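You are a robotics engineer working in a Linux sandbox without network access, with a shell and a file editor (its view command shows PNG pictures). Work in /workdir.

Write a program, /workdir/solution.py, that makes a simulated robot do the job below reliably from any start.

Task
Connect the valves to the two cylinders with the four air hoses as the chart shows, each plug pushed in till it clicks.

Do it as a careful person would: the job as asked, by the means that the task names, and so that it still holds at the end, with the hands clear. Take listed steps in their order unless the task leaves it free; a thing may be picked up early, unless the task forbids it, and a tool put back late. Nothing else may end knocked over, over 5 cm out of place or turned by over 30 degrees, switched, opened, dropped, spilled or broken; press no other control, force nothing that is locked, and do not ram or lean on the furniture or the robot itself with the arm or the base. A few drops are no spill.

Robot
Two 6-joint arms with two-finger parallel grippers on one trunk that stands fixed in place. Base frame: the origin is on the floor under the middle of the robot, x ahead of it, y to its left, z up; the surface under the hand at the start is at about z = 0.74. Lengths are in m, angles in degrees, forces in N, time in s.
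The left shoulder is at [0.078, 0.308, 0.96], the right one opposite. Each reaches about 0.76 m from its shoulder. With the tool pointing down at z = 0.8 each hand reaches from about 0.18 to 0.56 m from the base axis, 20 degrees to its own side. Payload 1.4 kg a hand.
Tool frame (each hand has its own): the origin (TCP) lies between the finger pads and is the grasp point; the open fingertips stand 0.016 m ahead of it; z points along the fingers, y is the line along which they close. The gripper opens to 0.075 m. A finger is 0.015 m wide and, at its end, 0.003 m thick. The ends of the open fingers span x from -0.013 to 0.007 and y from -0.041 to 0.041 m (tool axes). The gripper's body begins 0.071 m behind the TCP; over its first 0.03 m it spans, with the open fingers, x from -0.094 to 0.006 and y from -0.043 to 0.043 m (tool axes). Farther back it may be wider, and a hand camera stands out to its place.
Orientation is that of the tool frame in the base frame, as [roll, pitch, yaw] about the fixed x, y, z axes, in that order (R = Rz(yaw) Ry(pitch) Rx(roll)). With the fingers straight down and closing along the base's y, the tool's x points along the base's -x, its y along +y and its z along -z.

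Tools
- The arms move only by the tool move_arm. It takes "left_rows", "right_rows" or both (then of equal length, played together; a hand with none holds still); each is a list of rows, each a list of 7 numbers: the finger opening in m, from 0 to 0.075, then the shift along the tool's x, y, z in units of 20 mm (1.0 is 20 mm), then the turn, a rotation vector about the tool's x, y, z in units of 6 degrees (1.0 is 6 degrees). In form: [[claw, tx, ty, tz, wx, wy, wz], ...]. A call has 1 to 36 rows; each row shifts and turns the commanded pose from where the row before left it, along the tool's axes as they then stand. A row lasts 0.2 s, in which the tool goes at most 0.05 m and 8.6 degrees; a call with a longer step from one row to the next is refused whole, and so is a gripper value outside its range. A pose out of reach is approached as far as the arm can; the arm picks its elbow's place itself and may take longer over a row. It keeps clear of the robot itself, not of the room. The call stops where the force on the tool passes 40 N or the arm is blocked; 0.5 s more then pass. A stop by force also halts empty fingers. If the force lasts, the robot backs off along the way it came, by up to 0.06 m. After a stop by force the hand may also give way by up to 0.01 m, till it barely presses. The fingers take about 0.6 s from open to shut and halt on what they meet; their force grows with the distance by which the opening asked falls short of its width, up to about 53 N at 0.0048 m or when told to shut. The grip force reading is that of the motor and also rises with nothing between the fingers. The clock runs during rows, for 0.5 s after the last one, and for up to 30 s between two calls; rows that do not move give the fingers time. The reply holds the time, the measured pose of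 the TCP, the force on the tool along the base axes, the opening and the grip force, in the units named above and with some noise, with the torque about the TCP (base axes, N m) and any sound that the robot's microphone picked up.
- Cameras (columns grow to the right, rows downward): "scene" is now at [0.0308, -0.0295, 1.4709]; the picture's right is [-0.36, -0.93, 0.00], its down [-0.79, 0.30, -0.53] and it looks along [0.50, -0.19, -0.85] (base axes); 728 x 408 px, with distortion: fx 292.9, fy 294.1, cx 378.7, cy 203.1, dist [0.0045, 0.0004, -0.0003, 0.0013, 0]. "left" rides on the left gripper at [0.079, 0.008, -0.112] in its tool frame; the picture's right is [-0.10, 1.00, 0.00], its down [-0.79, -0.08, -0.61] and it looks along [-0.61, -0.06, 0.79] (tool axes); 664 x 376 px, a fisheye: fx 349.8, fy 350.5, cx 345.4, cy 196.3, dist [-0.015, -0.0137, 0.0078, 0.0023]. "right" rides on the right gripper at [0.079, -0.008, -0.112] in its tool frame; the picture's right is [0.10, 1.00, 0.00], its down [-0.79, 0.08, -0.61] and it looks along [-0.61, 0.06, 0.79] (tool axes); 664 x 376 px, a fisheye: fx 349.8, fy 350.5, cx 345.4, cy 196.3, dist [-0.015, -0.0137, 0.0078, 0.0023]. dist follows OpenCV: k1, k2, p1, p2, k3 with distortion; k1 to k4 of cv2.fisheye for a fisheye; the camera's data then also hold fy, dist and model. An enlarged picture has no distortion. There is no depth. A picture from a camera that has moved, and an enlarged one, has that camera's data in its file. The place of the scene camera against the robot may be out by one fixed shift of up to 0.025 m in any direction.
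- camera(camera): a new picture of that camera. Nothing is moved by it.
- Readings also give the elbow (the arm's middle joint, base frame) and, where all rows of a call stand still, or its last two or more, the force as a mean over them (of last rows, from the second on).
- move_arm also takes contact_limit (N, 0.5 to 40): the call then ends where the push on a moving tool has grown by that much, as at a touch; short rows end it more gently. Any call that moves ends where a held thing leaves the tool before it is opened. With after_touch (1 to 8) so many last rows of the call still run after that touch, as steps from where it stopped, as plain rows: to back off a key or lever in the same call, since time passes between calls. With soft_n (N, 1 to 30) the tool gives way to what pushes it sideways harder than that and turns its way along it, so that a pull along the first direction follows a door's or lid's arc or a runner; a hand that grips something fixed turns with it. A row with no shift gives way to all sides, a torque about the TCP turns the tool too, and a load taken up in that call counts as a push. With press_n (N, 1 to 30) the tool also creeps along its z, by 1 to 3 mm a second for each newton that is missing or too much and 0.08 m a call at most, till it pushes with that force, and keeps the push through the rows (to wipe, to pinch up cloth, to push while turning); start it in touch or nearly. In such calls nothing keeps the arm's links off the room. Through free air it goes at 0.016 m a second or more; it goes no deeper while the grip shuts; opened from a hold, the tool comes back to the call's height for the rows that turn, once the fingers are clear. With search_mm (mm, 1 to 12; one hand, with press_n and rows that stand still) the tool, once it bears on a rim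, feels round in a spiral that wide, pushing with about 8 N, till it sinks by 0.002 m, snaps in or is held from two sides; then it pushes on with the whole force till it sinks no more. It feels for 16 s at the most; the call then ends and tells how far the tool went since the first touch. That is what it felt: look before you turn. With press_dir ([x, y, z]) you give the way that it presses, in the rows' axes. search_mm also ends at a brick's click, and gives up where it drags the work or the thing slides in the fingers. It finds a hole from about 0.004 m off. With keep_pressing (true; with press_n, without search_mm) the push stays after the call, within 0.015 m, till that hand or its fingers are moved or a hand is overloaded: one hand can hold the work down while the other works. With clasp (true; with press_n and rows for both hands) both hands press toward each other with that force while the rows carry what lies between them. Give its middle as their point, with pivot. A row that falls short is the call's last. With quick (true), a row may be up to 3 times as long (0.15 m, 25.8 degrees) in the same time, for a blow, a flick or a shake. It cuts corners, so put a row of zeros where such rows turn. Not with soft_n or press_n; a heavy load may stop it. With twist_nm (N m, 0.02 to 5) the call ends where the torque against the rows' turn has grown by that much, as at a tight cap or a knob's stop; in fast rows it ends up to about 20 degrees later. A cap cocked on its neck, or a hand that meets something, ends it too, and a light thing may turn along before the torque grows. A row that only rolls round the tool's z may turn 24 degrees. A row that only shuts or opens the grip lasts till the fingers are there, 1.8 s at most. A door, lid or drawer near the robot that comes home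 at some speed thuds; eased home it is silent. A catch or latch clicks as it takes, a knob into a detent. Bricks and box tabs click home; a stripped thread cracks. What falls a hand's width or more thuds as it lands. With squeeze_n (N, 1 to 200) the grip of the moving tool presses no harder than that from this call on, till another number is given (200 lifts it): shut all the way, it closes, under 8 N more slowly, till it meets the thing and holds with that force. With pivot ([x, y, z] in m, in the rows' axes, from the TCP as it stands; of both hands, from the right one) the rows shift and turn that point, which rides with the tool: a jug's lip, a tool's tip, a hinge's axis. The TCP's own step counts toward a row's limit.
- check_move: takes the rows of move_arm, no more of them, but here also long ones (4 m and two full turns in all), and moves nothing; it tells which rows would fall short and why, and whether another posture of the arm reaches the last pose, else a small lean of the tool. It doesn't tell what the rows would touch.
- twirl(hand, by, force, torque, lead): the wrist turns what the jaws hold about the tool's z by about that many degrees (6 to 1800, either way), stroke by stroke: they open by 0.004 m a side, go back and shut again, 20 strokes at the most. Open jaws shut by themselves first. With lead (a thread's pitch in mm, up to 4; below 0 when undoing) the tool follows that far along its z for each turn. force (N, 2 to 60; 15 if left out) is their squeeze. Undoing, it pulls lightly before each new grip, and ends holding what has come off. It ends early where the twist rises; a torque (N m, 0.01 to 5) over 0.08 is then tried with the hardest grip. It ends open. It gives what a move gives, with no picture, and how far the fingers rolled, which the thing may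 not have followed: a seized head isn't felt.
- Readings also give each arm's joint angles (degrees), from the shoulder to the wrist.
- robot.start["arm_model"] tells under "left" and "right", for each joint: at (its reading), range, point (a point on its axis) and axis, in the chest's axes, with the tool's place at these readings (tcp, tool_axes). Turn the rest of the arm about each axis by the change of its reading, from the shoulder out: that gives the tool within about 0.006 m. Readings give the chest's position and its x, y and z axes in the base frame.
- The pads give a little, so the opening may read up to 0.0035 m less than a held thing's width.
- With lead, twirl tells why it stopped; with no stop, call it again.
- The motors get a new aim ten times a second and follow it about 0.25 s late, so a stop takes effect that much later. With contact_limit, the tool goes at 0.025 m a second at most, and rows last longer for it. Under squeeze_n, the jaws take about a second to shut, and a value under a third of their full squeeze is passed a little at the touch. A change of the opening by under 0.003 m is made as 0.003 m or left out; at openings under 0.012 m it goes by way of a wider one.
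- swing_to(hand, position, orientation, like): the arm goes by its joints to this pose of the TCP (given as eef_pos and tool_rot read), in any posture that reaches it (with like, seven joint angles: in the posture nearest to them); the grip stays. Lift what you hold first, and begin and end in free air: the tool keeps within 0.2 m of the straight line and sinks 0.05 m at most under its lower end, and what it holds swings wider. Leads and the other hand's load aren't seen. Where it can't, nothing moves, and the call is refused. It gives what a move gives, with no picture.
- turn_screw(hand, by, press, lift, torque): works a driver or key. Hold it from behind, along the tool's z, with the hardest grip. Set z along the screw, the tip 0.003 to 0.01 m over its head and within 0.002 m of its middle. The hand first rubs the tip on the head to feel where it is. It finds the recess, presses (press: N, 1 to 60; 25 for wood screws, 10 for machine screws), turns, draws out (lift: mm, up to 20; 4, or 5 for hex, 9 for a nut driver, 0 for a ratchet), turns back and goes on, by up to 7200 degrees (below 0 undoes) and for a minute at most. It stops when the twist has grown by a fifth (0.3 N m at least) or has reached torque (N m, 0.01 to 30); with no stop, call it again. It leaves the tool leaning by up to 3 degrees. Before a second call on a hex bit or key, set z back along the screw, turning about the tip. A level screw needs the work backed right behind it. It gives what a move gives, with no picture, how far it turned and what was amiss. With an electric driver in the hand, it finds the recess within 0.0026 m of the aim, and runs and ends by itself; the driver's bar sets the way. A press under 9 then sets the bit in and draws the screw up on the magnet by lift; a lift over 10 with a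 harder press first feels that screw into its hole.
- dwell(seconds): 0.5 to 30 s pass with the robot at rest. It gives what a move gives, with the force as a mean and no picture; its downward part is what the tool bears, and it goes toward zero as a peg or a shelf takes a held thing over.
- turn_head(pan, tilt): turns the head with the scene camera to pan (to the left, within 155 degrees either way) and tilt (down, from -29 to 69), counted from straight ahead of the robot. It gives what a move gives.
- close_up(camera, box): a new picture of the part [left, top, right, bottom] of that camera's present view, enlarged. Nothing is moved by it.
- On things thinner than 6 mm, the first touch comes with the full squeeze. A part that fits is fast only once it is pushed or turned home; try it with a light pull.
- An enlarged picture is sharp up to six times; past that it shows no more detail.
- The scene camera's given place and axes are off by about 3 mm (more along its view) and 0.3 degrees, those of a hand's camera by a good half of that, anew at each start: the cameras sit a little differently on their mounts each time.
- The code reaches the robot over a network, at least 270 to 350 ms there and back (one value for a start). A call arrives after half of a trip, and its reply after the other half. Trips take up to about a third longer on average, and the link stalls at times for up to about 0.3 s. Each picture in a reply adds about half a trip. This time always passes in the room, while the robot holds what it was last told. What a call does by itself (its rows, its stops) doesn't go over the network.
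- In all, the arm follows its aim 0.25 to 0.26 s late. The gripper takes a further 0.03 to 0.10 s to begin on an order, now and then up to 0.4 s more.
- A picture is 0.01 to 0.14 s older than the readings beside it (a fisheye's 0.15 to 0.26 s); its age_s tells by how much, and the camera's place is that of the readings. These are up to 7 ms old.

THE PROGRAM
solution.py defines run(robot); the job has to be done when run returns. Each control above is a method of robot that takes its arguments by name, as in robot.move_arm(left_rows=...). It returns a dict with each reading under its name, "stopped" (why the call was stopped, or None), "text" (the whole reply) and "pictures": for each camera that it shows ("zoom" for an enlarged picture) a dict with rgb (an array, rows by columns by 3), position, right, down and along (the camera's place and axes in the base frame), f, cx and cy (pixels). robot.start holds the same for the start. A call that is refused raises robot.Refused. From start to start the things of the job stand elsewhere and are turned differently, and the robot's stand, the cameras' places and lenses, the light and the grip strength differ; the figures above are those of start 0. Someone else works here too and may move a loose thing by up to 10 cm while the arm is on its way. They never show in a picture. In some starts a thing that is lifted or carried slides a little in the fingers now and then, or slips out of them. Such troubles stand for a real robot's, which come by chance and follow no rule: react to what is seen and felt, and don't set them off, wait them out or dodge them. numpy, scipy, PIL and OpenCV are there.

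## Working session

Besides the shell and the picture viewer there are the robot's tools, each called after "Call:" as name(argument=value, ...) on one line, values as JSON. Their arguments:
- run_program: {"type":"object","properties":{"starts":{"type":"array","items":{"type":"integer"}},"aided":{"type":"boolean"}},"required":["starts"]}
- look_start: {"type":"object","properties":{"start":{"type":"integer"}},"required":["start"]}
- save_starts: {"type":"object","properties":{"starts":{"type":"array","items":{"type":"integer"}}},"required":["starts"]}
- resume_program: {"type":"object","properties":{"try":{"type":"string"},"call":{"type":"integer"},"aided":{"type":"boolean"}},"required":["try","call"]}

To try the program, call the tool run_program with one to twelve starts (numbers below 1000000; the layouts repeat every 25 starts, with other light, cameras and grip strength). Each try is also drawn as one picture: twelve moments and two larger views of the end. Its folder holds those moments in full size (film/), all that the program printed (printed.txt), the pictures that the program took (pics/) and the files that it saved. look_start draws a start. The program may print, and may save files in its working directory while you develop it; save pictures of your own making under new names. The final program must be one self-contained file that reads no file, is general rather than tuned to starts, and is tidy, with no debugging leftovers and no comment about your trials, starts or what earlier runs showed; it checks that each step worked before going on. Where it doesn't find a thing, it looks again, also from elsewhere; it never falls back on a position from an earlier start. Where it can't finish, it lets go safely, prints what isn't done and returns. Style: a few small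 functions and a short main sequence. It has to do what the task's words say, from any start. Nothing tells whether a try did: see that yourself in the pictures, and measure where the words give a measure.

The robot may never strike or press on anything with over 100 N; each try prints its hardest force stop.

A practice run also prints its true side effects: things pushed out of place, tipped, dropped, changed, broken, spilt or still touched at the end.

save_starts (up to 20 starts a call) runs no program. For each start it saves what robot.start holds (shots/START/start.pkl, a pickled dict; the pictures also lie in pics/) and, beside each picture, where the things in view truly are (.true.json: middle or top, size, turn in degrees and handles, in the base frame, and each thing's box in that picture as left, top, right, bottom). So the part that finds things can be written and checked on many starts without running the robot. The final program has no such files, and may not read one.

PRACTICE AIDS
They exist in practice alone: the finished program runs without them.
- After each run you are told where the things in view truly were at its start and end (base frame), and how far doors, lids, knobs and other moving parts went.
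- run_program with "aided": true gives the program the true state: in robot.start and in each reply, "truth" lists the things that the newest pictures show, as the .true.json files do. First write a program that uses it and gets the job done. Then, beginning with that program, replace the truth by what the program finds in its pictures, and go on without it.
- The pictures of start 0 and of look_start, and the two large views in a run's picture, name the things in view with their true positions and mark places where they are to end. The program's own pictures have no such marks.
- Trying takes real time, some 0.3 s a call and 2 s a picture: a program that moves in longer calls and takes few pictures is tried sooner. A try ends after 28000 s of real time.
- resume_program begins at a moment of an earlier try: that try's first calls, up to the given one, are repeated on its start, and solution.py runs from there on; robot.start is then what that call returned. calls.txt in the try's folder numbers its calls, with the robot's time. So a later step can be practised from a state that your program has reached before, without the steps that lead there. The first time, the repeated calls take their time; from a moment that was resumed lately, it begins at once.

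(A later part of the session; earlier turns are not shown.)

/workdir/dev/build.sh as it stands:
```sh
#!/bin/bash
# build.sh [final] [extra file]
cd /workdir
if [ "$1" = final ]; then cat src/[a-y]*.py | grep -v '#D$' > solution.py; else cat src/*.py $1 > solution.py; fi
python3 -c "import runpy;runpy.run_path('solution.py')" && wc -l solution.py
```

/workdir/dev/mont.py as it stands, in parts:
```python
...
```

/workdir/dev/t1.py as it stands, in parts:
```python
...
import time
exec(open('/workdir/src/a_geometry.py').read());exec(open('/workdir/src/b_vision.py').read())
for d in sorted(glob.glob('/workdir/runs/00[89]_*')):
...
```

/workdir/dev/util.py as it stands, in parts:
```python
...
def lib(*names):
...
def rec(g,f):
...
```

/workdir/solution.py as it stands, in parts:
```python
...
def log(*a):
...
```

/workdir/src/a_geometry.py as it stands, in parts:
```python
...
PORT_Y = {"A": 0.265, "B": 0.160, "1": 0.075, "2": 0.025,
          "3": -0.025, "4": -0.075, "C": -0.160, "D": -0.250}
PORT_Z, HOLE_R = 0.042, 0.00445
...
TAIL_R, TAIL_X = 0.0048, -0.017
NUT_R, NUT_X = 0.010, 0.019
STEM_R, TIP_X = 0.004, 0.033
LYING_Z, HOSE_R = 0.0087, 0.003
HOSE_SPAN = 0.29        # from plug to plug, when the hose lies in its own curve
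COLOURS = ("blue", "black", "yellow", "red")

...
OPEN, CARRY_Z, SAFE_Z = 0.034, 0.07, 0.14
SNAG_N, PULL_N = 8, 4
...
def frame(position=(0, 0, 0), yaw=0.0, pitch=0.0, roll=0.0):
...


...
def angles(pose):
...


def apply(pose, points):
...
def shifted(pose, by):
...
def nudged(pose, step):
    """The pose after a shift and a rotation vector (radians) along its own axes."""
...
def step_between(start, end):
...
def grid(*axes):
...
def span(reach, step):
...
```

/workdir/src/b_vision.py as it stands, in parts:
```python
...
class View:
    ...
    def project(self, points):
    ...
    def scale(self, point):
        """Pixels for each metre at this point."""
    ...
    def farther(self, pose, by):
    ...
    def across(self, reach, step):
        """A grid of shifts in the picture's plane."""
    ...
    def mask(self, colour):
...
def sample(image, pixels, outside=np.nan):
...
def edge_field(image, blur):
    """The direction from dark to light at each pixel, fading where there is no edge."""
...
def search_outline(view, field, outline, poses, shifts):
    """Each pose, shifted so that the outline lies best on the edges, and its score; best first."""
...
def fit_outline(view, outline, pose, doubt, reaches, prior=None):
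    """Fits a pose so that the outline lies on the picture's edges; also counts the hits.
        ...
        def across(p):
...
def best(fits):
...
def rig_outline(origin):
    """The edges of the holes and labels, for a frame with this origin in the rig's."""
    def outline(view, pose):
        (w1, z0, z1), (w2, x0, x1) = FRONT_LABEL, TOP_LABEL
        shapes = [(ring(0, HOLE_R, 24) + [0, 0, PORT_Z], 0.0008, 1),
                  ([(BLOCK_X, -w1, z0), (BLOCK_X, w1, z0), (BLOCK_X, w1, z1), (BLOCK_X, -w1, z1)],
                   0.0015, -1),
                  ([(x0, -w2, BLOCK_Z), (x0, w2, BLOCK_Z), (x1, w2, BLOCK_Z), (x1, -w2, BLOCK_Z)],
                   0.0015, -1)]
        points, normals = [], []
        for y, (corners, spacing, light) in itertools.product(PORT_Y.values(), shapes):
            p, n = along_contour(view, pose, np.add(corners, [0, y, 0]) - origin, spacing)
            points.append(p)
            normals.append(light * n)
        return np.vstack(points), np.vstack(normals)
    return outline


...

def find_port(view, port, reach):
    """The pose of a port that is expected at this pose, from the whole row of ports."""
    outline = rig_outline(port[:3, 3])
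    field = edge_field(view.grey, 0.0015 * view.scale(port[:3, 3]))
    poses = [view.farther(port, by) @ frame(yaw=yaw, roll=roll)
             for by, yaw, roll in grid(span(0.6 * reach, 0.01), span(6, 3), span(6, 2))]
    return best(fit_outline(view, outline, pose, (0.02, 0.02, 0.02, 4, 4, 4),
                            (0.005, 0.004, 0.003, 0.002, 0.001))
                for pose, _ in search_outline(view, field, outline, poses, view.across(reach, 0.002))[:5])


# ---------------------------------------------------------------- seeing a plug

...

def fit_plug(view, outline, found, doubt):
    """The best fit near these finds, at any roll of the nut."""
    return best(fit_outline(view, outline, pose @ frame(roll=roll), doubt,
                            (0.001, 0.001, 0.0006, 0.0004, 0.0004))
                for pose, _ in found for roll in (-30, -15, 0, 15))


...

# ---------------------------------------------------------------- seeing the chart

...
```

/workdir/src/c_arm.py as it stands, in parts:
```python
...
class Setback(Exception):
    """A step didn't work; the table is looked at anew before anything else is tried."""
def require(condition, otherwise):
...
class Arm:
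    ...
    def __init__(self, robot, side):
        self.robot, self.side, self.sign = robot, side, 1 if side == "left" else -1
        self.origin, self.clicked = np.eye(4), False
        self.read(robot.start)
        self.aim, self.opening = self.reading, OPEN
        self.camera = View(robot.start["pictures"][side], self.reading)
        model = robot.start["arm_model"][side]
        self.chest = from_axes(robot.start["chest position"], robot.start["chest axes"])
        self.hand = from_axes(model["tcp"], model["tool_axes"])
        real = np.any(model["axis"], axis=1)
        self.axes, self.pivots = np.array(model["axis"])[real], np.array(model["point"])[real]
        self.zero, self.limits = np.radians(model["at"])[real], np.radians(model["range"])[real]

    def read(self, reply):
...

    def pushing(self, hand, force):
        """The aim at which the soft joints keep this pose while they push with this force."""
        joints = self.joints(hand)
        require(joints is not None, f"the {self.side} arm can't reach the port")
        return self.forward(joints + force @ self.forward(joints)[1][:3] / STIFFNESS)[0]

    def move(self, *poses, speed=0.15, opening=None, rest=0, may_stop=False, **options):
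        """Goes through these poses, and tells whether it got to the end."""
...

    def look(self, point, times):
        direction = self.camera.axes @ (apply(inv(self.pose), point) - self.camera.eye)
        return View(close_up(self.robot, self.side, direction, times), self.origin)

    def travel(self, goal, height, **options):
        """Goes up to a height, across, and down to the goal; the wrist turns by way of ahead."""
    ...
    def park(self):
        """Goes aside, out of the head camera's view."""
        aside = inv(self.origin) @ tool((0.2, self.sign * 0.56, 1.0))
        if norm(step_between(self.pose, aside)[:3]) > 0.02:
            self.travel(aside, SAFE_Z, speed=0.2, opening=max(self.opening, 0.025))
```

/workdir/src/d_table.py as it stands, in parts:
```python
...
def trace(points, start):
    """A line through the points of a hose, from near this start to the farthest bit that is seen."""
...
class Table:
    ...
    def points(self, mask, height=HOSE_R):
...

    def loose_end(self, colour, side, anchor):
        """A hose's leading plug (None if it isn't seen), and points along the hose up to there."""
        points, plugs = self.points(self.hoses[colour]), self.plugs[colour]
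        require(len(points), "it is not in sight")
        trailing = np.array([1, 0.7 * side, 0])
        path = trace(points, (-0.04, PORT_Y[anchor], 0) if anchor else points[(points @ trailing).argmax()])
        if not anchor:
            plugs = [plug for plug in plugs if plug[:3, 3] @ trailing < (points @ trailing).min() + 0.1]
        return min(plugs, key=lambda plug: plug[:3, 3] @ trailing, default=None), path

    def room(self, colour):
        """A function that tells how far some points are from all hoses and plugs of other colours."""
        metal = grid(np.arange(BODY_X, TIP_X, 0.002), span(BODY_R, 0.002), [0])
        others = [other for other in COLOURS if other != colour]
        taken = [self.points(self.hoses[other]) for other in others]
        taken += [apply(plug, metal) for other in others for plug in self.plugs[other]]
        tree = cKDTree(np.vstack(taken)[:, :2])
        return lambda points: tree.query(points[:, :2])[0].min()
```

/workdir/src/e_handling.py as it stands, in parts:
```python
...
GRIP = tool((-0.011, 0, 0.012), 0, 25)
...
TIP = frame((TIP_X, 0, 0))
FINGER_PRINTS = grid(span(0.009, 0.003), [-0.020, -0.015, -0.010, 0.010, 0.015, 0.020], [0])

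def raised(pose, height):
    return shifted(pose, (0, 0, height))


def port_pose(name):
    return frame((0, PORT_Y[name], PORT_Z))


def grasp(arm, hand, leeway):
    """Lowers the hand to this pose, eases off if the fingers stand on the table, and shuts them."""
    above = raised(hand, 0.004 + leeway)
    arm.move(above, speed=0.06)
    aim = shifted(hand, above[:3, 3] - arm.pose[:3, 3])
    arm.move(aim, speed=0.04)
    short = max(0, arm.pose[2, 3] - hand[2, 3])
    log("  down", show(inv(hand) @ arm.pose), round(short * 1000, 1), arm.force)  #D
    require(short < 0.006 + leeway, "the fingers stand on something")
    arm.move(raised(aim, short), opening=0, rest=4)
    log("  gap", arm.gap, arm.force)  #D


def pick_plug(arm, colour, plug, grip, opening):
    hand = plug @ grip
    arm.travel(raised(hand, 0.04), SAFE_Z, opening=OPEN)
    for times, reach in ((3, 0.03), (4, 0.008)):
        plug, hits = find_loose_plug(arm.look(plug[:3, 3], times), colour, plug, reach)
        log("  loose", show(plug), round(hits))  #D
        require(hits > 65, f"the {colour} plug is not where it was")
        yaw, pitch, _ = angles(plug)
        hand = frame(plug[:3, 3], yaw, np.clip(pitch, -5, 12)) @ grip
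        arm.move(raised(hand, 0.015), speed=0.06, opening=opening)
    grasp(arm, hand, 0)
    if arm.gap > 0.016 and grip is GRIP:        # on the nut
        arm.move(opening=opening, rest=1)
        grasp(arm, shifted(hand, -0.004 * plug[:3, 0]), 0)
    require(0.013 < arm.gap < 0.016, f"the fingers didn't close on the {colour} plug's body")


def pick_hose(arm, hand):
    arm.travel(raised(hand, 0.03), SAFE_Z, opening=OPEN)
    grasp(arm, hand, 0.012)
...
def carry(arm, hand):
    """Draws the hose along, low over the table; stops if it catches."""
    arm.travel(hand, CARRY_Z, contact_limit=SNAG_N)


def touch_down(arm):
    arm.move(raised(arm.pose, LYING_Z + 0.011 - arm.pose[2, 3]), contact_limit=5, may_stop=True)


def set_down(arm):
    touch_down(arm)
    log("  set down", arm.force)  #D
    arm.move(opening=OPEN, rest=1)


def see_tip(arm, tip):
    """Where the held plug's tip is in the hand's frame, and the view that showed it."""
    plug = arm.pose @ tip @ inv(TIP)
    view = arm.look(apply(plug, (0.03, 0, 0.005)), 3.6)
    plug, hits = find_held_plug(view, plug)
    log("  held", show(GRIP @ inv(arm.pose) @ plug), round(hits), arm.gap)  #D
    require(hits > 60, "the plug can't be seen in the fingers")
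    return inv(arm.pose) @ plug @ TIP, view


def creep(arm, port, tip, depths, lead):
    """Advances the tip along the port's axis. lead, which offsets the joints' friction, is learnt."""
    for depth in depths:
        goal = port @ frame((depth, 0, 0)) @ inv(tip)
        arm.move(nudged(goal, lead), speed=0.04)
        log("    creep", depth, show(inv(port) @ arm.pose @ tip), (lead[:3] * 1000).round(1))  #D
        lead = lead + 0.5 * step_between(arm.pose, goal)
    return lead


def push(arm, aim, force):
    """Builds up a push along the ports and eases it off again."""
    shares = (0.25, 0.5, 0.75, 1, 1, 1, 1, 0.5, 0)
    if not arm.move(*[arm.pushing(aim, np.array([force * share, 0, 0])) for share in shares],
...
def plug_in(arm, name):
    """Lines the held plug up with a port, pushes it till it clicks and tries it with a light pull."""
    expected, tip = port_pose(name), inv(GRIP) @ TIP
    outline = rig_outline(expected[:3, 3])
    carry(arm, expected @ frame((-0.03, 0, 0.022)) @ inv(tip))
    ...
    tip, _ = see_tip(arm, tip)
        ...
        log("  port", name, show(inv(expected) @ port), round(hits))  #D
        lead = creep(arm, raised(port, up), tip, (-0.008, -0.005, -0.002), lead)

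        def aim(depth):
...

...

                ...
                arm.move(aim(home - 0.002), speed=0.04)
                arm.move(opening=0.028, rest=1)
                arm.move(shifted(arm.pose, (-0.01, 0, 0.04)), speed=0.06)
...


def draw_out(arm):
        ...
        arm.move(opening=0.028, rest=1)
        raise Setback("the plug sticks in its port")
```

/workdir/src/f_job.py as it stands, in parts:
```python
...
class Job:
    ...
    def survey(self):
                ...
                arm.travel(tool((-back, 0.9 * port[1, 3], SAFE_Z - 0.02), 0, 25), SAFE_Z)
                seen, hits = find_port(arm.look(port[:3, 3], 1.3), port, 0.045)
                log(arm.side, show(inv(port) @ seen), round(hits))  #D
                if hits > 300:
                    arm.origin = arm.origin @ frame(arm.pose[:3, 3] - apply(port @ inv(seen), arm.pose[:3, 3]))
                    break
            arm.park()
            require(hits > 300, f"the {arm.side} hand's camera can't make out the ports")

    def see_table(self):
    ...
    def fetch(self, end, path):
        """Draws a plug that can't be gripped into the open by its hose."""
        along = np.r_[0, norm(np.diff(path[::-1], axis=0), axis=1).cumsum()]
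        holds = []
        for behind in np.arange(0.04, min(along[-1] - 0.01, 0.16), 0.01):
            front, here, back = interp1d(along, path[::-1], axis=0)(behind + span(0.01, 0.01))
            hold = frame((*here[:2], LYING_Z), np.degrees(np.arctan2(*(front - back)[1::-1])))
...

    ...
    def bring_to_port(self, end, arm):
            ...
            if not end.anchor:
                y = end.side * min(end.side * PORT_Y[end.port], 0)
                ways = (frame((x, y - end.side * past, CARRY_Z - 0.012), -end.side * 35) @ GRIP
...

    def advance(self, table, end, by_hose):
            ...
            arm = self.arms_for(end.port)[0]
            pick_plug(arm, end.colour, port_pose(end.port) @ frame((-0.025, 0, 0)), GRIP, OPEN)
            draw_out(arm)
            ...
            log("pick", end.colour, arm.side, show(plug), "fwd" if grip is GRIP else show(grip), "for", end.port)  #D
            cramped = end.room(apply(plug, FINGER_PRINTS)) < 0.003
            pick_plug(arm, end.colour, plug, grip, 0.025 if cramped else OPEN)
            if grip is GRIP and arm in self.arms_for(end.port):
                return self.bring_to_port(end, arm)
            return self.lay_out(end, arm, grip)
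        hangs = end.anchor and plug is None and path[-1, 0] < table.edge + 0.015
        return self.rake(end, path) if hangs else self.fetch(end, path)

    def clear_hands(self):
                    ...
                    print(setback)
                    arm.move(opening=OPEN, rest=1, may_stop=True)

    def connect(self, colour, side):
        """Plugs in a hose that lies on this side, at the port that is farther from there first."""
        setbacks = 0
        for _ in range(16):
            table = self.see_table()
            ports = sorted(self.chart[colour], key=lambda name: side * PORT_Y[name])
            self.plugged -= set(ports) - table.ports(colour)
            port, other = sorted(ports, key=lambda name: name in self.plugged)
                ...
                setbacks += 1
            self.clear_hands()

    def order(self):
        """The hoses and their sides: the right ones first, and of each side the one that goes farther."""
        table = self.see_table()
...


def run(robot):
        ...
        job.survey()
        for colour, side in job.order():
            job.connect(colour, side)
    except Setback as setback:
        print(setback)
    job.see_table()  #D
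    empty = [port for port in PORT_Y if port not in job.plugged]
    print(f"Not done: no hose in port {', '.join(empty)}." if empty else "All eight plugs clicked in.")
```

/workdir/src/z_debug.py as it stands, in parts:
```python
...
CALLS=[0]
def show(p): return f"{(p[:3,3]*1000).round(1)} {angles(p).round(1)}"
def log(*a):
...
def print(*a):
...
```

View /workdir/dev/m.png

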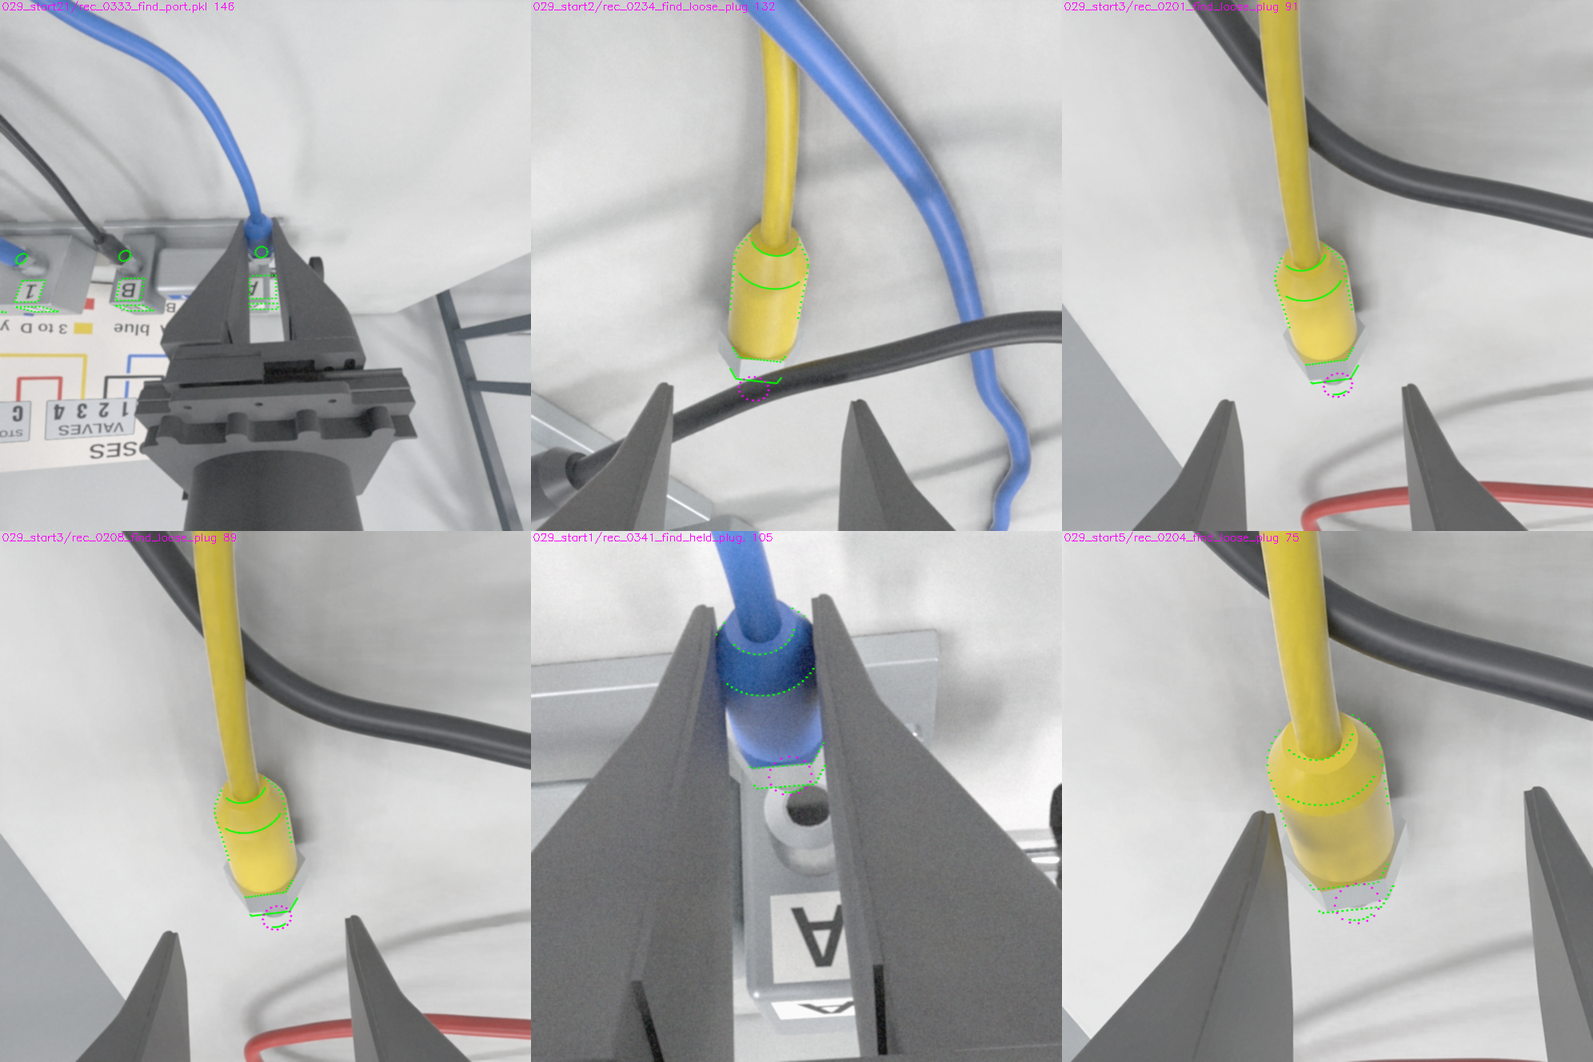

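```bash
cd /workdir && cat > dev/t17.py <<'E'
from util import *
import time
g=lib();globals().update(g)
def show(p): return f"{(p[:3,3]*1000).round(1)} {angles(p).round(1)}"
for f in sys.argv[1:]:
    view,(port,reach),r=rec(g,f)
    outline = rig_outline(port[:3, 3])
    field = edge_field(view.grey, 0.0015 * view.scale(port[:3, 3]))
    poses = [view.farther(port, by) @ frame(yaw=yaw, roll=roll)
             for by, yaw, roll in grid(span(0.6 * reach, 0.01), span(6, 3), span(6, 2))]
    for pose,s in search_outline(view, field, outline, poses, view.across(reach, 0.002))[:12]:
        p,h=fit_outline(view, outline, pose, (0.02, 0.02, 0.02, 4, 4, 4),(0.005, 0.004, 0.003, 0.002, 0.001))
        p2,h2=fit_outline(view, outline, pose, (0.005, 0.005, 0.005, 3, 3, 3),(0.005, 0.004, 0.003, 0.002, 0.001),port)
        print(round(s,3),show(inv(port)@pose),'->',show(inv(port)@p),round(h),'|',show(inv(port)@p2),round(h2))
E
python3 dev/t17.py runs/029_start21/rec_0333*; grep -E " left \[|port [B1] " runs/029_start21/log.txt | grep -v pick; for s in 21 1 5 16 2 3 7 11; do grep -A1 -E "gap" runs/029_start$s/log.txt | grep port | sed -E 's/ +/ /g; s/\] \[.*\]/]/' | cut -d' ' -f3- | tr '\n' ';' ; echo; done
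```

```text
0.185 [ 7.4  3.8 -7.8] [6. 0. 2.] -> [ 12.8   2.1 -10. ] [ 5.1 -9.1  2. ] 127 | [ 9.2  2.3 -8.6] [ 5.9 -8.3  2.3] 124
0.184 [11.3 17.3 -2. ] [6. 0. 6.] -> [-0.1 15.4  1.8] [ 8.4 -1.3  6.9] 102 | [ 1.8 15.2  0.8] [8.2 0.3 6.6] 98
0.181 [11.   1.3 -0.9] [6. 0. 4.] -> [10.4  2.2  1.7] [6.9 3.4 4.8] 126 | [11.5  2.5  1.2] [5.9 2.2 4.6] 123
0.18 [-11.9  -1.1  -0.9] [-3.  0.  2.] -> [-24.7   1.8   4.3] [0.1 4.1 2.9] 146 | [-15.7  -2.8   0.7] [-1.2  3.1  2.5] 171
0.178 [-12.5  -9.1  -1.2] [3. 0. 4.] -> [-16.9  -9.1   0.7] [4.5 0.8 4.7] 131 | [-12.1  -9.   -0.6] [2.5 1.5 4.2] 129
0.174 [-6.1 -0.   9.8] [6. 0. 6.] -> [-14.3   2.7  10.4] [ 6.9 -6.9  6.1] 99 | [-0.2 -0.6  5.2] [ 4.7 -6.6  5. ] 78
0.171 [5.  3.3 9. ] [6. 0. 6.] -> [11.9  3.9  5.1] [ 4.6 -3.5  5.3] 97 | [10.2  3.9  5.1] [ 4.9 -4.1  5.3] 96
0.168 [15.9  4.5  8.1] [3. 0. 6.] -> [13.2  4.   4.9] [ 4.  -3.1  5.1] 100 | [11.9  4.   5.1] [ 4.3 -3.1  5.2] 98
0.166 [ 3.7 -0.6  7.1] [ 6.  0. -4.] -> [ 1.7 -0.4  9.4] [ 6.5  1.  -3.5] 94 | [4.6 0.  8.3] [ 4.7  0.1 -3.8] 92
0.165 [10.5  2.4 19.6] [6. 0. 4.] -> [11.   3.7 21.8] [ 6.3 -0.3  5.4] 103 | [ 7.6  3.4 20.6] [ 6.9 -3.   5.2] 105
0.164 [11.9  1.1  0.9] [3. 0. 4.] -> [17.6  3.3 -1.7] [ 2.6 -4.9  3.5] 126 | [15.8  3.4 -1.1] [ 3.  -4.7  3.6] 123
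0.159 [-2.  -1.7 -3.6] [6. 0. 2.] -> [-12.1  -0.8  -1.1] [ 9.2 -7.7  3.5] 119 | [-6.5 -1.8 -3.3] [ 7.8 -6.   2.8] 116
  8 left [ 10.9   1.2 -16. ] [-3.2  2.3  3.3] 630
 55   port B [-0.3 -2.2 -2.9] [-3.   3.2  3.1] 515
 61   port B [ 1.6 -1.8 -0.4] [-2.9  3.2  2.8] 483
 62   port B [ 1.4 -1.8 -0.3] [-2.9  3.2  2.8] 76
303   port 1 [ 3.4  0.2 -1.5] [-2.8  2.8  3.6] 457
309   port 1 [4.3 0.6 0.9] [-2.9  2.9  3.4] 378
310   port 1 [4.2 0.5 1.1] [-2.9  2.9  3.4] 78
port B [-0.3 -2.2 -2.9] 515;port 2 [1.6 1.1 5.1] 498;4 [ 3. -1.9 3.8] 538;C [ 1.9 -0.1 2.2] 501;D [ 1.8 -0.9 1.3] 344;3 [ 2.5 -1.4 4.5] 369;1 [ 3.4 0.2 -1.5] 457;A [-24.8 1.8 4.3] 146;
port B [ 3. 4.6 -1.2] 542;port 2 [ 0.4 -1.3 2.1] 510;4 [ 1.4 -3.8 1.1] 547;C [ 0.9 -1.4 0.1] 490;D [ 2.2 0.3 -0.6] 355;3 [ 1.5 -3.4 1.5] 387;1 [ 4.5 6.4 -0. ] 449;A [ 3.1 0.8 -2.1] 269;
port B [ 3. -2.4 4.1] 547;port 2 [ 0.5 -4.7 4.6] 477;4 [ 2.9 -3.2 0.8] 507;C [ 0.6 0.5 -0.5] 493;D [ 1.7 1.2 -1.4] 273;3 [ 4.3 -4.2 1.1] 310;3 [-0.2 -6. 4.8] 381;3 [-0.7 -6.1 4.7] 391;1 [ 1.6 -2.7 4.3] 518;1 [ 1.6 -3.6 4.2] 483;A [4.9 2.4 4.3] 268;
port B [ 2.3 -4.9 4.5] 521;port 2 [-1.1 -7.9 4.3] 505;4 [ 0.5 2.5 -0.8] 529;C [-0.6 4.8 -0.7] 465;D [1. 3.3 0.3] 266;3 [ 0.5 1.8 -0.9] 431;1 [ 0.6 -5.7 4.6] 486;A [4.6 2.1 6.3] 277;
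port B [ 4.1 -1.5 4.6] 502;port 2 [1.6 1.5 1.7] 482;4 [ 2.8 -0.2 0.6] 531;C [ 2. 2.8 -0.1] 461;D [1.9 3.1 0.5] 285;3 [ 2.6 -0.1 1.1] 365;1 [ 2.1 -1. 6.1] 465;A [7.6 4.7 6.7] 290;
port B [ 2.2 -3.2 2.1] 506;port 2 [-0.4 4.6 5.9] 513;4 [ 2. -0.6 5.4] 540;C [ 2.4 -1.6 5.1] 501;D [ 3.3 -5.8 5. ] 329;3 [1.4 1.4 5.3] 406;1 [ 2.1 -3.3 1.9] 465;A [ 2. -4.1 3.2] 255;
port B [ 2.8 -3.9 1.5] 491;port 2 [ 0.3 -0.9 -0.6] 545;4 [ 0.3 -2.2 -1.4] 551;C [ 0. 0.9 -1. ] 493;D [ 2.9 1. -1.4] 316;3 [ 0.9 -2.3 -1.4] 403;1 [ 0.9 -2.8 7.2] 478;A [6.1 3.6 6.7] 316;
port B [-2.6 14.9 12.7] 525;port 2 [ 0.3 11.7 9.8] 446;4 [3.3 3.9 8.5] 552;C [3.6 0.5 6.5] 479;D [ 4.7 -4.7 4.6] 353;3 [2.7 6.8 9.3] 424;
```

```bash
cd /workdir && cp -r src src_029 && python3 - <<'E'
import re
s=open('src/b_vision.py').read()
s=s.replace('''        return np.vstack(points), np.vstack(normals)
    return outline
''','''        points, normals = np.vstack(points), np.vstack(normals)
        in_sight = np.isfinite(sample(view.grey, view.project(apply(pose, points))))
        return points[in_sight], normals[in_sight]
    return outline
''')
open('src/b_vision.py','w').write(s)
E
cat > dev/t17.py <<'E'
from util import *
import time,re
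g=lib();globals().update(g)
def show(p): return f"{(p[:3,3]*1000).round(1)} {angles(p).round(1)}"
for f in sorted(glob.glob('runs/029*/rec*find_port.pkl')):
    view,(port,reach),r=rec(g,f)
    if abs(port[1,3])<0.2 and reach<0.04: continue
    outline = rig_outline(port[:3, 3])
    field = edge_field(view.grey, 0.0015 * view.scale(port[:3, 3]))
    poses = [view.farther(port, by) @ frame(yaw=yaw, roll=roll)
             for by, yaw, roll in grid(span(0.6 * reach, 0.01), span(6, 3), span(6, 2))]
    F=[fit_outline(view, outline, pose, (0.02, 0.02, 0.02, 4, 4, 4),(0.005, 0.004, 0.003, 0.002, 0.001)) for pose,s in search_outline(view, field, outline, poses, view.across(reach, 0.002))[:5]]
    print(f[9:25],port[1,3],round(r[1]),[round(h) for p,h in F],show(inv(port)@best(F)[0]))
E
python3 dev/t17.py
```

```text
start1/rec_0008_ 0.16 516 [430, 430, 372, 559, 516] [-10.3  -2.4  -8.8] [ 3.1  0.1 -1.4]
start1/rec_0011_ -0.16 618 [618, 618, 455, 618, 341] [-8.5 -3.8 -8.4] [-1.  -0.   0.3]
start1/rec_0226_ -0.25 355 [354, 354, 354, 221, 354] [ 2.1  0.3 -0.6] [-0.7 -0.4  0.5]
start1/rec_0334_ 0.265 269 [266, 269, 266, 265, 267] [ 3.2  0.8 -2.2] [ 3.  -0.4 -1.8]
start11/rec_0008 0.16 598 [598, 564, 597, 598, 562] [  9.7 -16.   -0. ] [-0.4 -2.4 -3.9]
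start11/rec_0011 -0.16 604 [604, 604, 604, 604, 580] [16.3  3.3  7. ] [ 1.8 -5.  -3. ]
start11/rec_0210 -0.25 353 [352, 352, 352, 351, 351] [ 4.8 -4.7  4.6] [ 2.2 -3.8 -4.3]
start16/rec_0008 0.16 585 [586, 586, 585, 586, 586] [ -7.4 -15.2   2.2] [-2.5 -3.8 -1.3]
start16/rec_0011 -0.16 601 [601, 601, 601, 601, 601] [-15.8   4.5 -11.6] [2.1 0.4 1.2]
start16/rec_0229 -0.25 266 [266, 267, 266, 266, 196] [1.1 3.3 0.2] [ 2.3 -0.5  1.1]
start16/rec_0337 0.265 277 [277, 277, 218, 277, 277] [4.7 2.1 6.3] [-2.5 -4.4  0.2]
start2/rec_0008_ 0.16 637 [638, 638, 638, 638, 323] [ 19.9 -27.4   1.8] [ 2.6 -4.  -6.2]
start2/rec_0011_ -0.16 571 [571, 430, 571, 571, 571] [ 12.8  -4.3 -21.6] [ 1.7  0.3 -0.3]
start2/rec_0211_ -0.25 285 [285, 285, 285, 236, 284] [1.9 3.1 0.5] [ 1.7  0.3 -0.1]
start2/rec_0344_ 0.265 290 [290, 290, 292, 290, 158] [7.8 4.7 6.7] [ 2.2 -4.9 -5.1]
start21/rec_0008 0.16 630 [629, 629, 629, 628, 628] [ 10.8   1.2 -15.9] [-3.1  2.3  3.3]
start21/rec_0011 -0.16 535 [535, 535, 535, 392, 313] [11.7 -9.3 -1.7] [-0.1 -1.4 -1. ]
start21/rec_0225 -0.25 344 [344, 344, 344, 271, 344] [ 1.9 -0.9  1.3] [-0.1 -0.8 -1. ]
start21/rec_0333 0.265 146 [146, 211, 122, 211, 133] [-3.5 -8.3 -3.6] [-3.2  2.7  1.9]
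start3/rec_0008_ 0.16 608 [608, 457, 608, 604, 420] [ 1.2 -1.  -6.2] [-3.9 -1.3  0.1]
start3/rec_0011_ -0.16 647 [646, 646, 646, 459, 647] [ 5.  15.7  0.5] [-2.1 -3.7  1.5]
start3/rec_0239_ -0.25 329 [295, 329, 329, 211, 330] [ 3.3 -5.8  5. ] [-2.  -3.8  0.7]
start3/rec_0347_ 0.265 255 [254, 254, 254, 254, 254] [ 2.1 -4.1  3.2] [-3.9 -1.6  0.4]
start5/rec_0008_ 0.16 563 [563, 562, 426, 435, 562] [15.8  8.3  7.2] [-2.2 -3.1 -0.7]
start5/rec_0011_ -0.16 612 [613, 612, 521, 612, 611] [ 7.7 14.9 -4.8] [-0.1  0.5 -0.1]
start5/rec_0225_ -0.25 273 [273, 193, 273, 272, 273] [ 1.6  1.2 -1.3] [0.1 0.5 0.4]
start5/rec_0546_ 0.265 268 [268, 267, 267, 268, 148] [4.9 2.4 4.3] [-2.5 -3.   0.6]
start7/rec_0008_ 0.16 587 [586, 586, 585, 587, 570] [ -2.5 -21.3   8.7] [ 0.8 -5.  -3.2]
start7/rec_0011_ -0.16 640 [640, 640, 320, 634, 640] [-14.1  -4.6 -10.4] [-1.6  0.8  2.2]
start7/rec_0197_ -0.25 316 [316, 316, 316, 189, 203] [ 3.9  1.3 -1.7] [-0.9 -0.3  2.6]
start7/rec_0292_ 0.265 316 [316, 316, 316, 214, 316] [6.2 3.6 6.7] [ 0.8 -5.3 -2. ]
```

```bash
cd /workdir && python3 - <<'E'
s=open('src/b_vision.py').read()
a=s.index('def find_port');b=s.index('# ---------------------------------------------------------------- seeing a plug')
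s=s[:a]+'''def fit_port(view, name, guess, doubt, reach=0.005):
    return fit_outline(view, rig_outline(port_pose(name)[:3, 3]), guess, np.repeat(doubt, 3),
                       reach * np.array([1, 1, 0.8, 0.6, 0.4, 0.2]))


def find_port(view, name, guess, reach, turn):
    """The pose of a port that is within this reach and turn of the guess, from the whole row."""
    field = edge_field(view.grey, 0.0015 * view.scale(guess[:3, 3]))
    poses = [view.farther(guess, by) @ frame(yaw=yaw, roll=roll)
             for by, yaw, roll in grid(span(0.6 * reach, 0.2 * reach), span(turn, 3), span(turn, 2))]
    found = search_outline(view, field, rig_outline(port_pose(name)[:3, 3]), poses,
                           view.across(reach, 0.002))
    return best(fit_port(view, name, pose, (reach / 2, turn / 2)) for pose, _ in found[:8])


'''+s[b:]
a=s.index('def fit_plug');b=s.index('# ---------------------------------------------------------------- seeing the chart')
s=s[:a]+'''def fit_plug(view, outline, poses, doubt):
    return best(fit_outline(view, outline, pose, doubt, (0.001, 0.001, 0.0006, 0.0004, 0.0004))
                for pose in poses)


def find_loose_plug(view, colour, guess, reach):
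    poses = [frame(view.farther(guess, by)[:3, 3], angles(guess)[0] + yaw, pitch) for by, yaw, pitch
             in grid(span(0.6 * reach, 0.012), span(900 * reach, 6), (0, 15))]
    field = edge_field(-0.1 * view.mask(colour), 0.001 * view.scale(guess[:3, 3]))
    found = search_outline(view, field, colour_outline, poses, view.across(reach, 0.0015))
    poses = [pose @ frame(roll=roll) for pose, _ in found[:4] for roll in NUT_ROLLS]
    pose, hits = fit_plug(view, plug_outline, poses, (0.02, 0.02, 0.02, 20, 8, 10))
    return frame(pose[:3, 3], *angles(pose)[:2]), hits


def find_held_plug(view, guess):
    poses = [view.farther(guess, by) @ frame(pitch=pitch, roll=roll)
             for by, pitch, roll in grid(span(0.005, 0.005), range(-36, 15, 2), NUT_ROLLS)]
    field = edge_field(np.sqrt(view.grey), 0.0002 * view.scale(guess[:3, 3]))
    shifts = grid(span(0.004, 0.0005), span(0.009, 0.0004)) @ view.axes[:2]
    poses = [pose for pose, _ in search_outline(view, field, held_outline, poses, shifts)[:12]]
    pose, hits = fit_plug(view, held_outline, poses, (0.005, 0.005, 0.005, 30, 10, 1.5))
    return pose @ frame(roll=-angles(inv(guess) @ pose)[2]), hits


'''+s[b:]
open('src/b_vision.py','w').write(s)
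s=open('src/a_geometry.py').read()
s=s.replace('''NUT_R, NUT_X = 0.010, 0.019
''','''NUT_R, NUT_X, NUT_ROLLS = 0.010, 0.019, (-30, -15, 0, 15)
''')
s=s.rstrip('\n')+'''


def raised(pose, height):
    return shifted(pose, (0, 0, height))


def port_pose(name):
    return frame((0, PORT_Y[name], PORT_Z))


'''
open('src/a_geometry.py','w').write(s)
s=open('src/e_handling.py').read()
a=s.index('def raised');b=s.index('def grasp')
s=s[:a]+s[b:]
open('src/e_handling.py','w').write(s)
E
cat > dev/t18.py <<'E'
from util import *
import time,re
g=lib();globals().update(g)
def show(p): return f"{(p[:3,3]*1000).round(1)} {angles(p).round(1)}"
kind=sys.argv[1];H=[]
for f in sorted(glob.glob(sys.argv[2]+f'/rec*{kind}.pkl')):
    view,a,r=rec(g,f);t=time.time()
    p,h=g[kind](view,*a);H.append((r[1],h))
    d=inv(r[0]@TIP)@p@TIP if 'held' in kind else inv(r[0])@p
    if abs(h-r[1])>12 or norm(d[1:3,3])>0.0012 or h<85: print(f[9:25],round(r[1]),round(h),show(d),round(time.time()-t,1),flush=True)
print(len(H),np.mean(H,0),np.min(H,0))
E
(python3 dev/t18.py find_held_plug 'runs/029*' > /tmp/h.txt &) ; timeout 560 python3 dev/t18.py find_loose_plug 'runs/029_start[235]'; cat /tmp/h.txt
```

```text
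start2/rec_0236_ 52 79 [ 0.5 -0.5  1. ] [-0.5  3.6 -0. ] 0.3
start2/rec_0243_ 55 96 [ 5.7  0.6 -2.9] [0.3 2.9 0. ] 0.3
start2/rec_0291_ 96 132 [-0.4 -0.3  3.3] [ 0.3  7.4 -0.1] 0.6
start2/rec_0293_ 81 79 [ 0.5 -0.  -0.3] [-0.  -3.3  0. ] 0.2
start3/rec_0201_ 91 131 [-3.8  0.7  3.5] [-1.4  6.7 -0. ] 0.6
start3/rec_0203_ 61 61 [-3.3 -0.6  1.6] [-8.9 -0.3  0.3] 0.3
start3/rec_0208_ 89 130 [-4.2  0.8  3.9] [-0.5  6.8 -0. ] 0.6
start3/rec_0210_ 67 69 [ 0. -0. -0.] [ 0.  0. -0.] 0.3
start3/rec_0264_ 130 66 [ 1.1  0.1 -0. ] [-1.2  6.  -0.1] 0.3
start3/rec_0308_ 91 127 [-4.   0.5  3.8] [-0.9  6.8 -0. ] 0.6
start3/rec_0310_ 71 115 [-2.   0.3  1.8] [-2.   5.3  0. ] 0.3
start5/rec_0202_ 89 138 [-4.3  0.4  3.9] [-0.9  7.   0. ] 0.6
start5/rec_0204_ 75 74 [ 0.1 -0.  -0. ] [ 0.1 -0.  -0. ] 0.3
start5/rec_0598_ 151 65 [ 2.5  0.1 -1.3] [0.2 7.5 0. ] 0.3
start5/rec_0615_ 137 95 [ 0.2  0.1 -0.9] [0.3 2.  0. ] 0.3
98 [126.2932 127.6943] [52.4347 61.1022]
```

```bash
cd /workdir && python3 - <<'E'
s=open('src/b_vision.py').read()
s=s.replace('''    poses = [frame(view.farther(guess, by)[:3, 3], angles(guess)[0] + yaw, pitch) for by, yaw, pitch
             in grid(span(0.6 * reach, 0.012), span(900 * reach, 6), (0, 15))]
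''','''    poses = [view.farther(guess, by) @ frame(yaw=yaw, pitch=pitch) for by, yaw, pitch
             in grid(span(0.6 * reach, 0.008), span(900 * reach, 6), (-7, 0, 7, 14))]
''').replace("in found[:4] for roll","in found[:8] for roll")
open('src/b_vision.py','w').write(s)
E
cat /tmp/h.txt; timeout 560 python3 dev/t18.py find_loose_plug 'runs/029_start[235]'; cat /tmp/h.txt
```

```text
start11/rec_0078 103 106 [ 4.7  0.4 -1.7] [ 0.1 -1.5 -0. ] 2.1
start2/rec_0236_ 52 74 [ 5.4  0.8 -2.7] [2.1 4.  0.1] 0.5
start2/rec_0243_ 55 69 [ 6.   0.7 -3.9] [0.6 5.1 0. ] 0.6
start2/rec_0291_ 96 135 [-0.2 -0.3  3.7] [ 0.1  6.8 -0. ] 1.9
start2/rec_0293_ 81 131 [-0.2  0.1  1. ] [-0.  2.  0.] 0.5
start3/rec_0201_ 91 131 [-3.7  0.7  3.4] [-1.4  6.6 -0. ] 1.9
start3/rec_0203_ 61 126 [-3.2 -0.6  2.2] [-8.   4.3  0.2] 0.6
start3/rec_0208_ 89 130 [-4.2  0.8  3.9] [-0.5  6.8 -0. ] 1.9
start3/rec_0210_ 67 133 [-2.8  0.3  2.3] [-2.3  5.4  0. ] 0.6
start3/rec_0308_ 91 128 [-4.1  0.5  3.8] [-0.9  6.8 -0. ] 1.8
start3/rec_0310_ 71 127 [-2.9  0.4  2.3] [-2.3  5.3  0. ] 0.5
start5/rec_0202_ 89 139 [-4.3  0.4  3.9] [-1.2  7.   0. ] 1.9
start5/rec_0204_ 75 143 [-0.8  0.2  1.1] [ 0.  5. -0.] 0.6
start5/rec_0248_ 109 112 [ 0.7  0.3 -1.4] [0.8 2.3 0. ] 1.8
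98 [126.2932 132.5934] [52.4347 69.1266]
start11/rec_0078 103 106 [ 4.7  0.4 -1.7] [ 0.1 -1.5 -0. ] 2.1
start16/rec_0056 85 85 [-0.2  0.   0.1] [ 0.1  0.  -0. ] 2.4
```

```bash
cd /workdir && cat /tmp/h.txt; python3 - <<'E'
s=open('src/a_geometry.py').read()
s=s.replace('COLOURS = ("blue", "black", "yellow", "red")','COLOURS = ("blue", "black", "red", "yellow")')
open('src/a_geometry.py','w').write(s)

s=open('src/c_arm.py').read()
s=s.replace('''        self.origin, self.clicked = np.eye(4), False
''','''        self.origin, self.clicked = np.eye(4), False
        self.skew = np.eye(4)       # how the rig seems turned to this hand's camera
''')
s=s.replace('''    def look(self, point, times):
''','''    def settle(self):
        """In free air: drops the error that stops have left in the record of the aim."""
        self.aim = self.reading

    def release(self, opening=OPEN):
        self.move(opening=opening, rest=1, may_stop=True)
        self.settle()

    def look(self, point, times):
''')
s=s.replace('''opening=max(self.opening, 0.025))
''','''opening=max(self.opening, 0.025))
            self.settle()
''')
open('src/c_arm.py','w').write(s)

s=open('src/d_table.py').read()
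a=s.index('    def loose_end');b=s.index('    def room')
s=s[:a]+'''    def loose_end(self, colour, side, anchor):
        """A hose's leading plug (None if it isn't seen), and points along the hose from there."""
        points, plugs = self.points(self.hoses[colour]), self.plugs[colour]
        require(len(points), "it is not in sight")
        trailing = np.array([1, 0.7 * side, 0])
        if not anchor:
            plugs = [plug for plug in plugs if plug[:3, 3] @ trailing < min(points @ trailing) + 0.1]
        if plugs:
            plug = min(plugs, key=lambda plug: plug[:3, 3] @ trailing)
            return plug, trace(points, plug[:3, 3])
        other_end = (-0.04, PORT_Y[anchor], 0) if anchor else points[np.argmax(points @ trailing)]
        return None, trace(points, other_end)[::-1]

'''+s[b:]
open('src/d_table.py','w').write(s)

s=open('src/e_handling.py').read()
s=s.replace('''def pick_plug(arm, colour, plug, grip, opening):
    hand = plug @ grip
''','''def pick_plug(arm, colour, plug, grip, room):
    opening = OPEN if room(apply(plug, FINGER_PRINTS)) > 0.003 else 0.025
    covered = room(apply(plug, [(NUT_X, 0, 0), (TIP_X, 0, 0)])) < 0.015
    hand = plug @ grip
''')
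s=s.replace("np.clip(pitch, -5, 12)","np.clip(pitch, -7, 15)")
s=s.replace('''plug's body")
''','''plug's body")
    if covered:     # draw the tip out from under the other hose before it is lifted
        arm.move(shifted(hand, (*-0.03 * plug[:2, 0], 0.004)), speed=0.06)
        log("  backed out")  #D
''')
s=s.replace('''    arm.travel(hand, CARRY_Z, contact_limit=SNAG_N)
''','''    arm.travel(hand, CARRY_Z, contact_limit=SNAG_N)
    require(arm.holding, "it slipped out of the fingers")
''')
a=s.index('def touch_down');b=s.index('def see_tip')
s=s[:a]+'''def set_down(arm):
    arm.move(raised(arm.pose, LYING_Z + 0.011 - arm.pose[2, 3]), contact_limit=5, may_stop=True)
    arm.release()


'''+s[b:]
a=s.index('def creep');b=s.index('def push')
s=s[:a]+'''def creep(arm, port, tip, depths, lead):
    """Advances the tip along the port's axis. lead, which offsets friction and drag, is learnt."""
    for depth in depths + depths[-1:] * 3:
        goal = port @ frame((depth, 0, 0)) @ inv(tip)
        arm.move(nudged(goal, lead), speed=0.04)
        log("    creep", depth, show(inv(port) @ arm.pose @ tip), (lead[:3] * 1000).round(1))  #D
        lead = lead + 0.5 * step_between(arm.pose, goal)
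        if depth == depths[-1] and norm((inv(port) @ arm.pose @ tip)[1:3, 3]) < 0.0013:
            break
    return lead


'''+s[b:]
a=s.index('    expected, tip = port_pose(name)');b=s.index('        lead = creep(arm, raised(port, up)')
s=s[:a]+'''    port, tip = port_pose(name) @ arm.skew, inv(GRIP) @ TIP
    carry(arm, port @ frame((-0.03, 0, 0.022)) @ inv(tip))
    port, hits = find_port(arm.look(port[:3, 3], 1.3), name, port, 0.022, 3)
    log("  port", name, show(inv(port_pose(name)) @ port), round(hits))  #D
    require(hits > 150, f"port {name} can't be seen")
    tip, _ = see_tip(arm, tip)
    for force, up in ((24, 0), (27, 0.0015), (30, -0.0015)):
        lead = creep(arm, port, tip, (-0.021, -0.016, -0.011), np.zeros(6))
        port, hits = fit_port(arm.look(port[:3, 3], 1.3), name, port, (0.003, 0.5))
        log("  port", name, show(inv(port_pose(name)) @ port), round(hits))  #D
        tip, view = see_tip(arm, tip)
        port, hits = fit_port(view, name, port, (0.0005, 0.1), 0.002)
        log("  port", name, show(inv(port_pose(name)) @ port), round(hits))  #D
'''+s[b:]
s=s.replace("arm.move(opening=0.028, rest=1)","arm.release(0.028)")
s=s.replace('''        raise Setback("the plug sticks in its port")
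''','''        raise Setback("the plug sticks in its port")
    arm.settle()
''')
open('src/e_handling.py','w').write(s)

s=open('src/f_job.py').read()
s=s.replace("find_port(arm.look(port[:3, 3], 1.3), port, 0.045)","find_port(arm.look(port[:3, 3], 1.3), name, port, 0.045, 6)")
s=s.replace('''arm.pose[:3, 3]))
                    break''','''arm.pose[:3, 3]))
                    arm.skew = frame((0, 0, 0), *angles(seen))
                    break''')
s=s.replace("np.diff(path[::-1], axis=0)","np.diff(path, axis=0)").replace("interp1d(along, path[::-1], axis=0)","interp1d(along, path, axis=0)")
s=s.replace("path[-1, 0] < table.edge","path[0, 0] < table.edge")
s=s.replace("y = end.side * min(end.side * PORT_Y[end.port], 0)","y = 1.15 * end.side * min(end.side * PORT_Y[end.port], 0)")
s=s.replace("frame((-0.025, 0, 0)), GRIP, OPEN)","frame((-0.025, 0, 0)), GRIP, end.room)")
s=s.replace('''            cramped = end.room(apply(plug, FINGER_PRINTS)) < 0.003
            pick_plug(arm, end.colour, plug, grip, 0.025 if cramped else OPEN)
''','''            pick_plug(arm, end.colour, plug, grip, end.room)
''')
s=s.replace("arm.move(opening=OPEN, rest=1, may_stop=True)","arm.release()")
a=s.index('    def order');b=s.index('def run')
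s=s[:a].rstrip()+'\n\n\n'+s[b:]
s=s.replace('''        for colour, side in job.order():
            job.connect(colour, side)
''','''        for colour in COLOURS:
            job.connect(colour)
''')
s=s.replace('''    def connect(self, colour, side):
        """Plugs in a hose that lies on this side, at the port that is farther from there first."""
        setbacks = 0
        for _ in range(16):
            table = self.see_table()
            ports = sorted(self.chart[colour], key=lambda name: side * PORT_Y[name])
''','''    def connect(self, colour):
        """Plugs in a hose, first at the port that is farther from the side where it lies."""
        table, setbacks = self.see_table(), 0
        side = table.points(table.hoses[colour])[:, 1].sum()
        ports = sorted(self.chart[colour], key=lambda name: side * PORT_Y[name])
        for _ in range(16):
''').replace('''            self.clear_hands()

''','''            self.clear_hands()
            table = self.see_table()

''').replace("    job.see_table()  #D\n","")
open('src/f_job.py','w').write(s)
E
sed -n '/def connect/,$p' src/f_job.py; dev/build.sh; python3 -m pyflakes solution.py 2>/dev/null | head; python3 -c "import solution"
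```

```text
start11/rec_0078 103 106 [ 4.7  0.4 -1.7] [ 0.1 -1.5 -0. ] 2.1
start16/rec_0056 85 85 [-0.2  0.   0.1] [ 0.1  0.  -0. ] 2.4
    def connect(self, colour):
        """Plugs in a hose, first at the port that is farther from the side where it lies."""
        table, setbacks = self.see_table(), 0
        side = table.points(table.hoses[colour])[:, 1].sum()
        ports = sorted(self.chart[colour], key=lambda name: side * PORT_Y[name])
        for _ in range(16):
            self.plugged -= set(ports) - table.ports(colour)
            port, other = sorted(ports, key=lambda name: name in self.plugged)
            if port in self.plugged or setbacks > 4:
                return
            end = End(colour, port, other if other in self.plugged else None,
                      np.sign(PORT_Y[other] - PORT_Y[port]), table.room(colour))
            try:
                self.advance(table, end, by_hose=setbacks in (2, 4))
                setbacks = 0
            except Setback as setback:
                print(f"The {colour} hose: {setback}.")
                setbacks += 1
            self.clear_hands()
            table = self.see_table()


def run(robot):
    robot = Counted(robot)  #D
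    job = Job(robot)
    try:
        job.survey()
        for colour in COLOURS:
            job.connect(colour)
    except Setback as setback:
        print(setback)
    empty = [port for port in PORT_Y if port not in job.plugged]
    print(f"Not done: no hose in port {', '.join(empty)}." if empty else "All eight plugs clicked in.")
1050 solution.py
```

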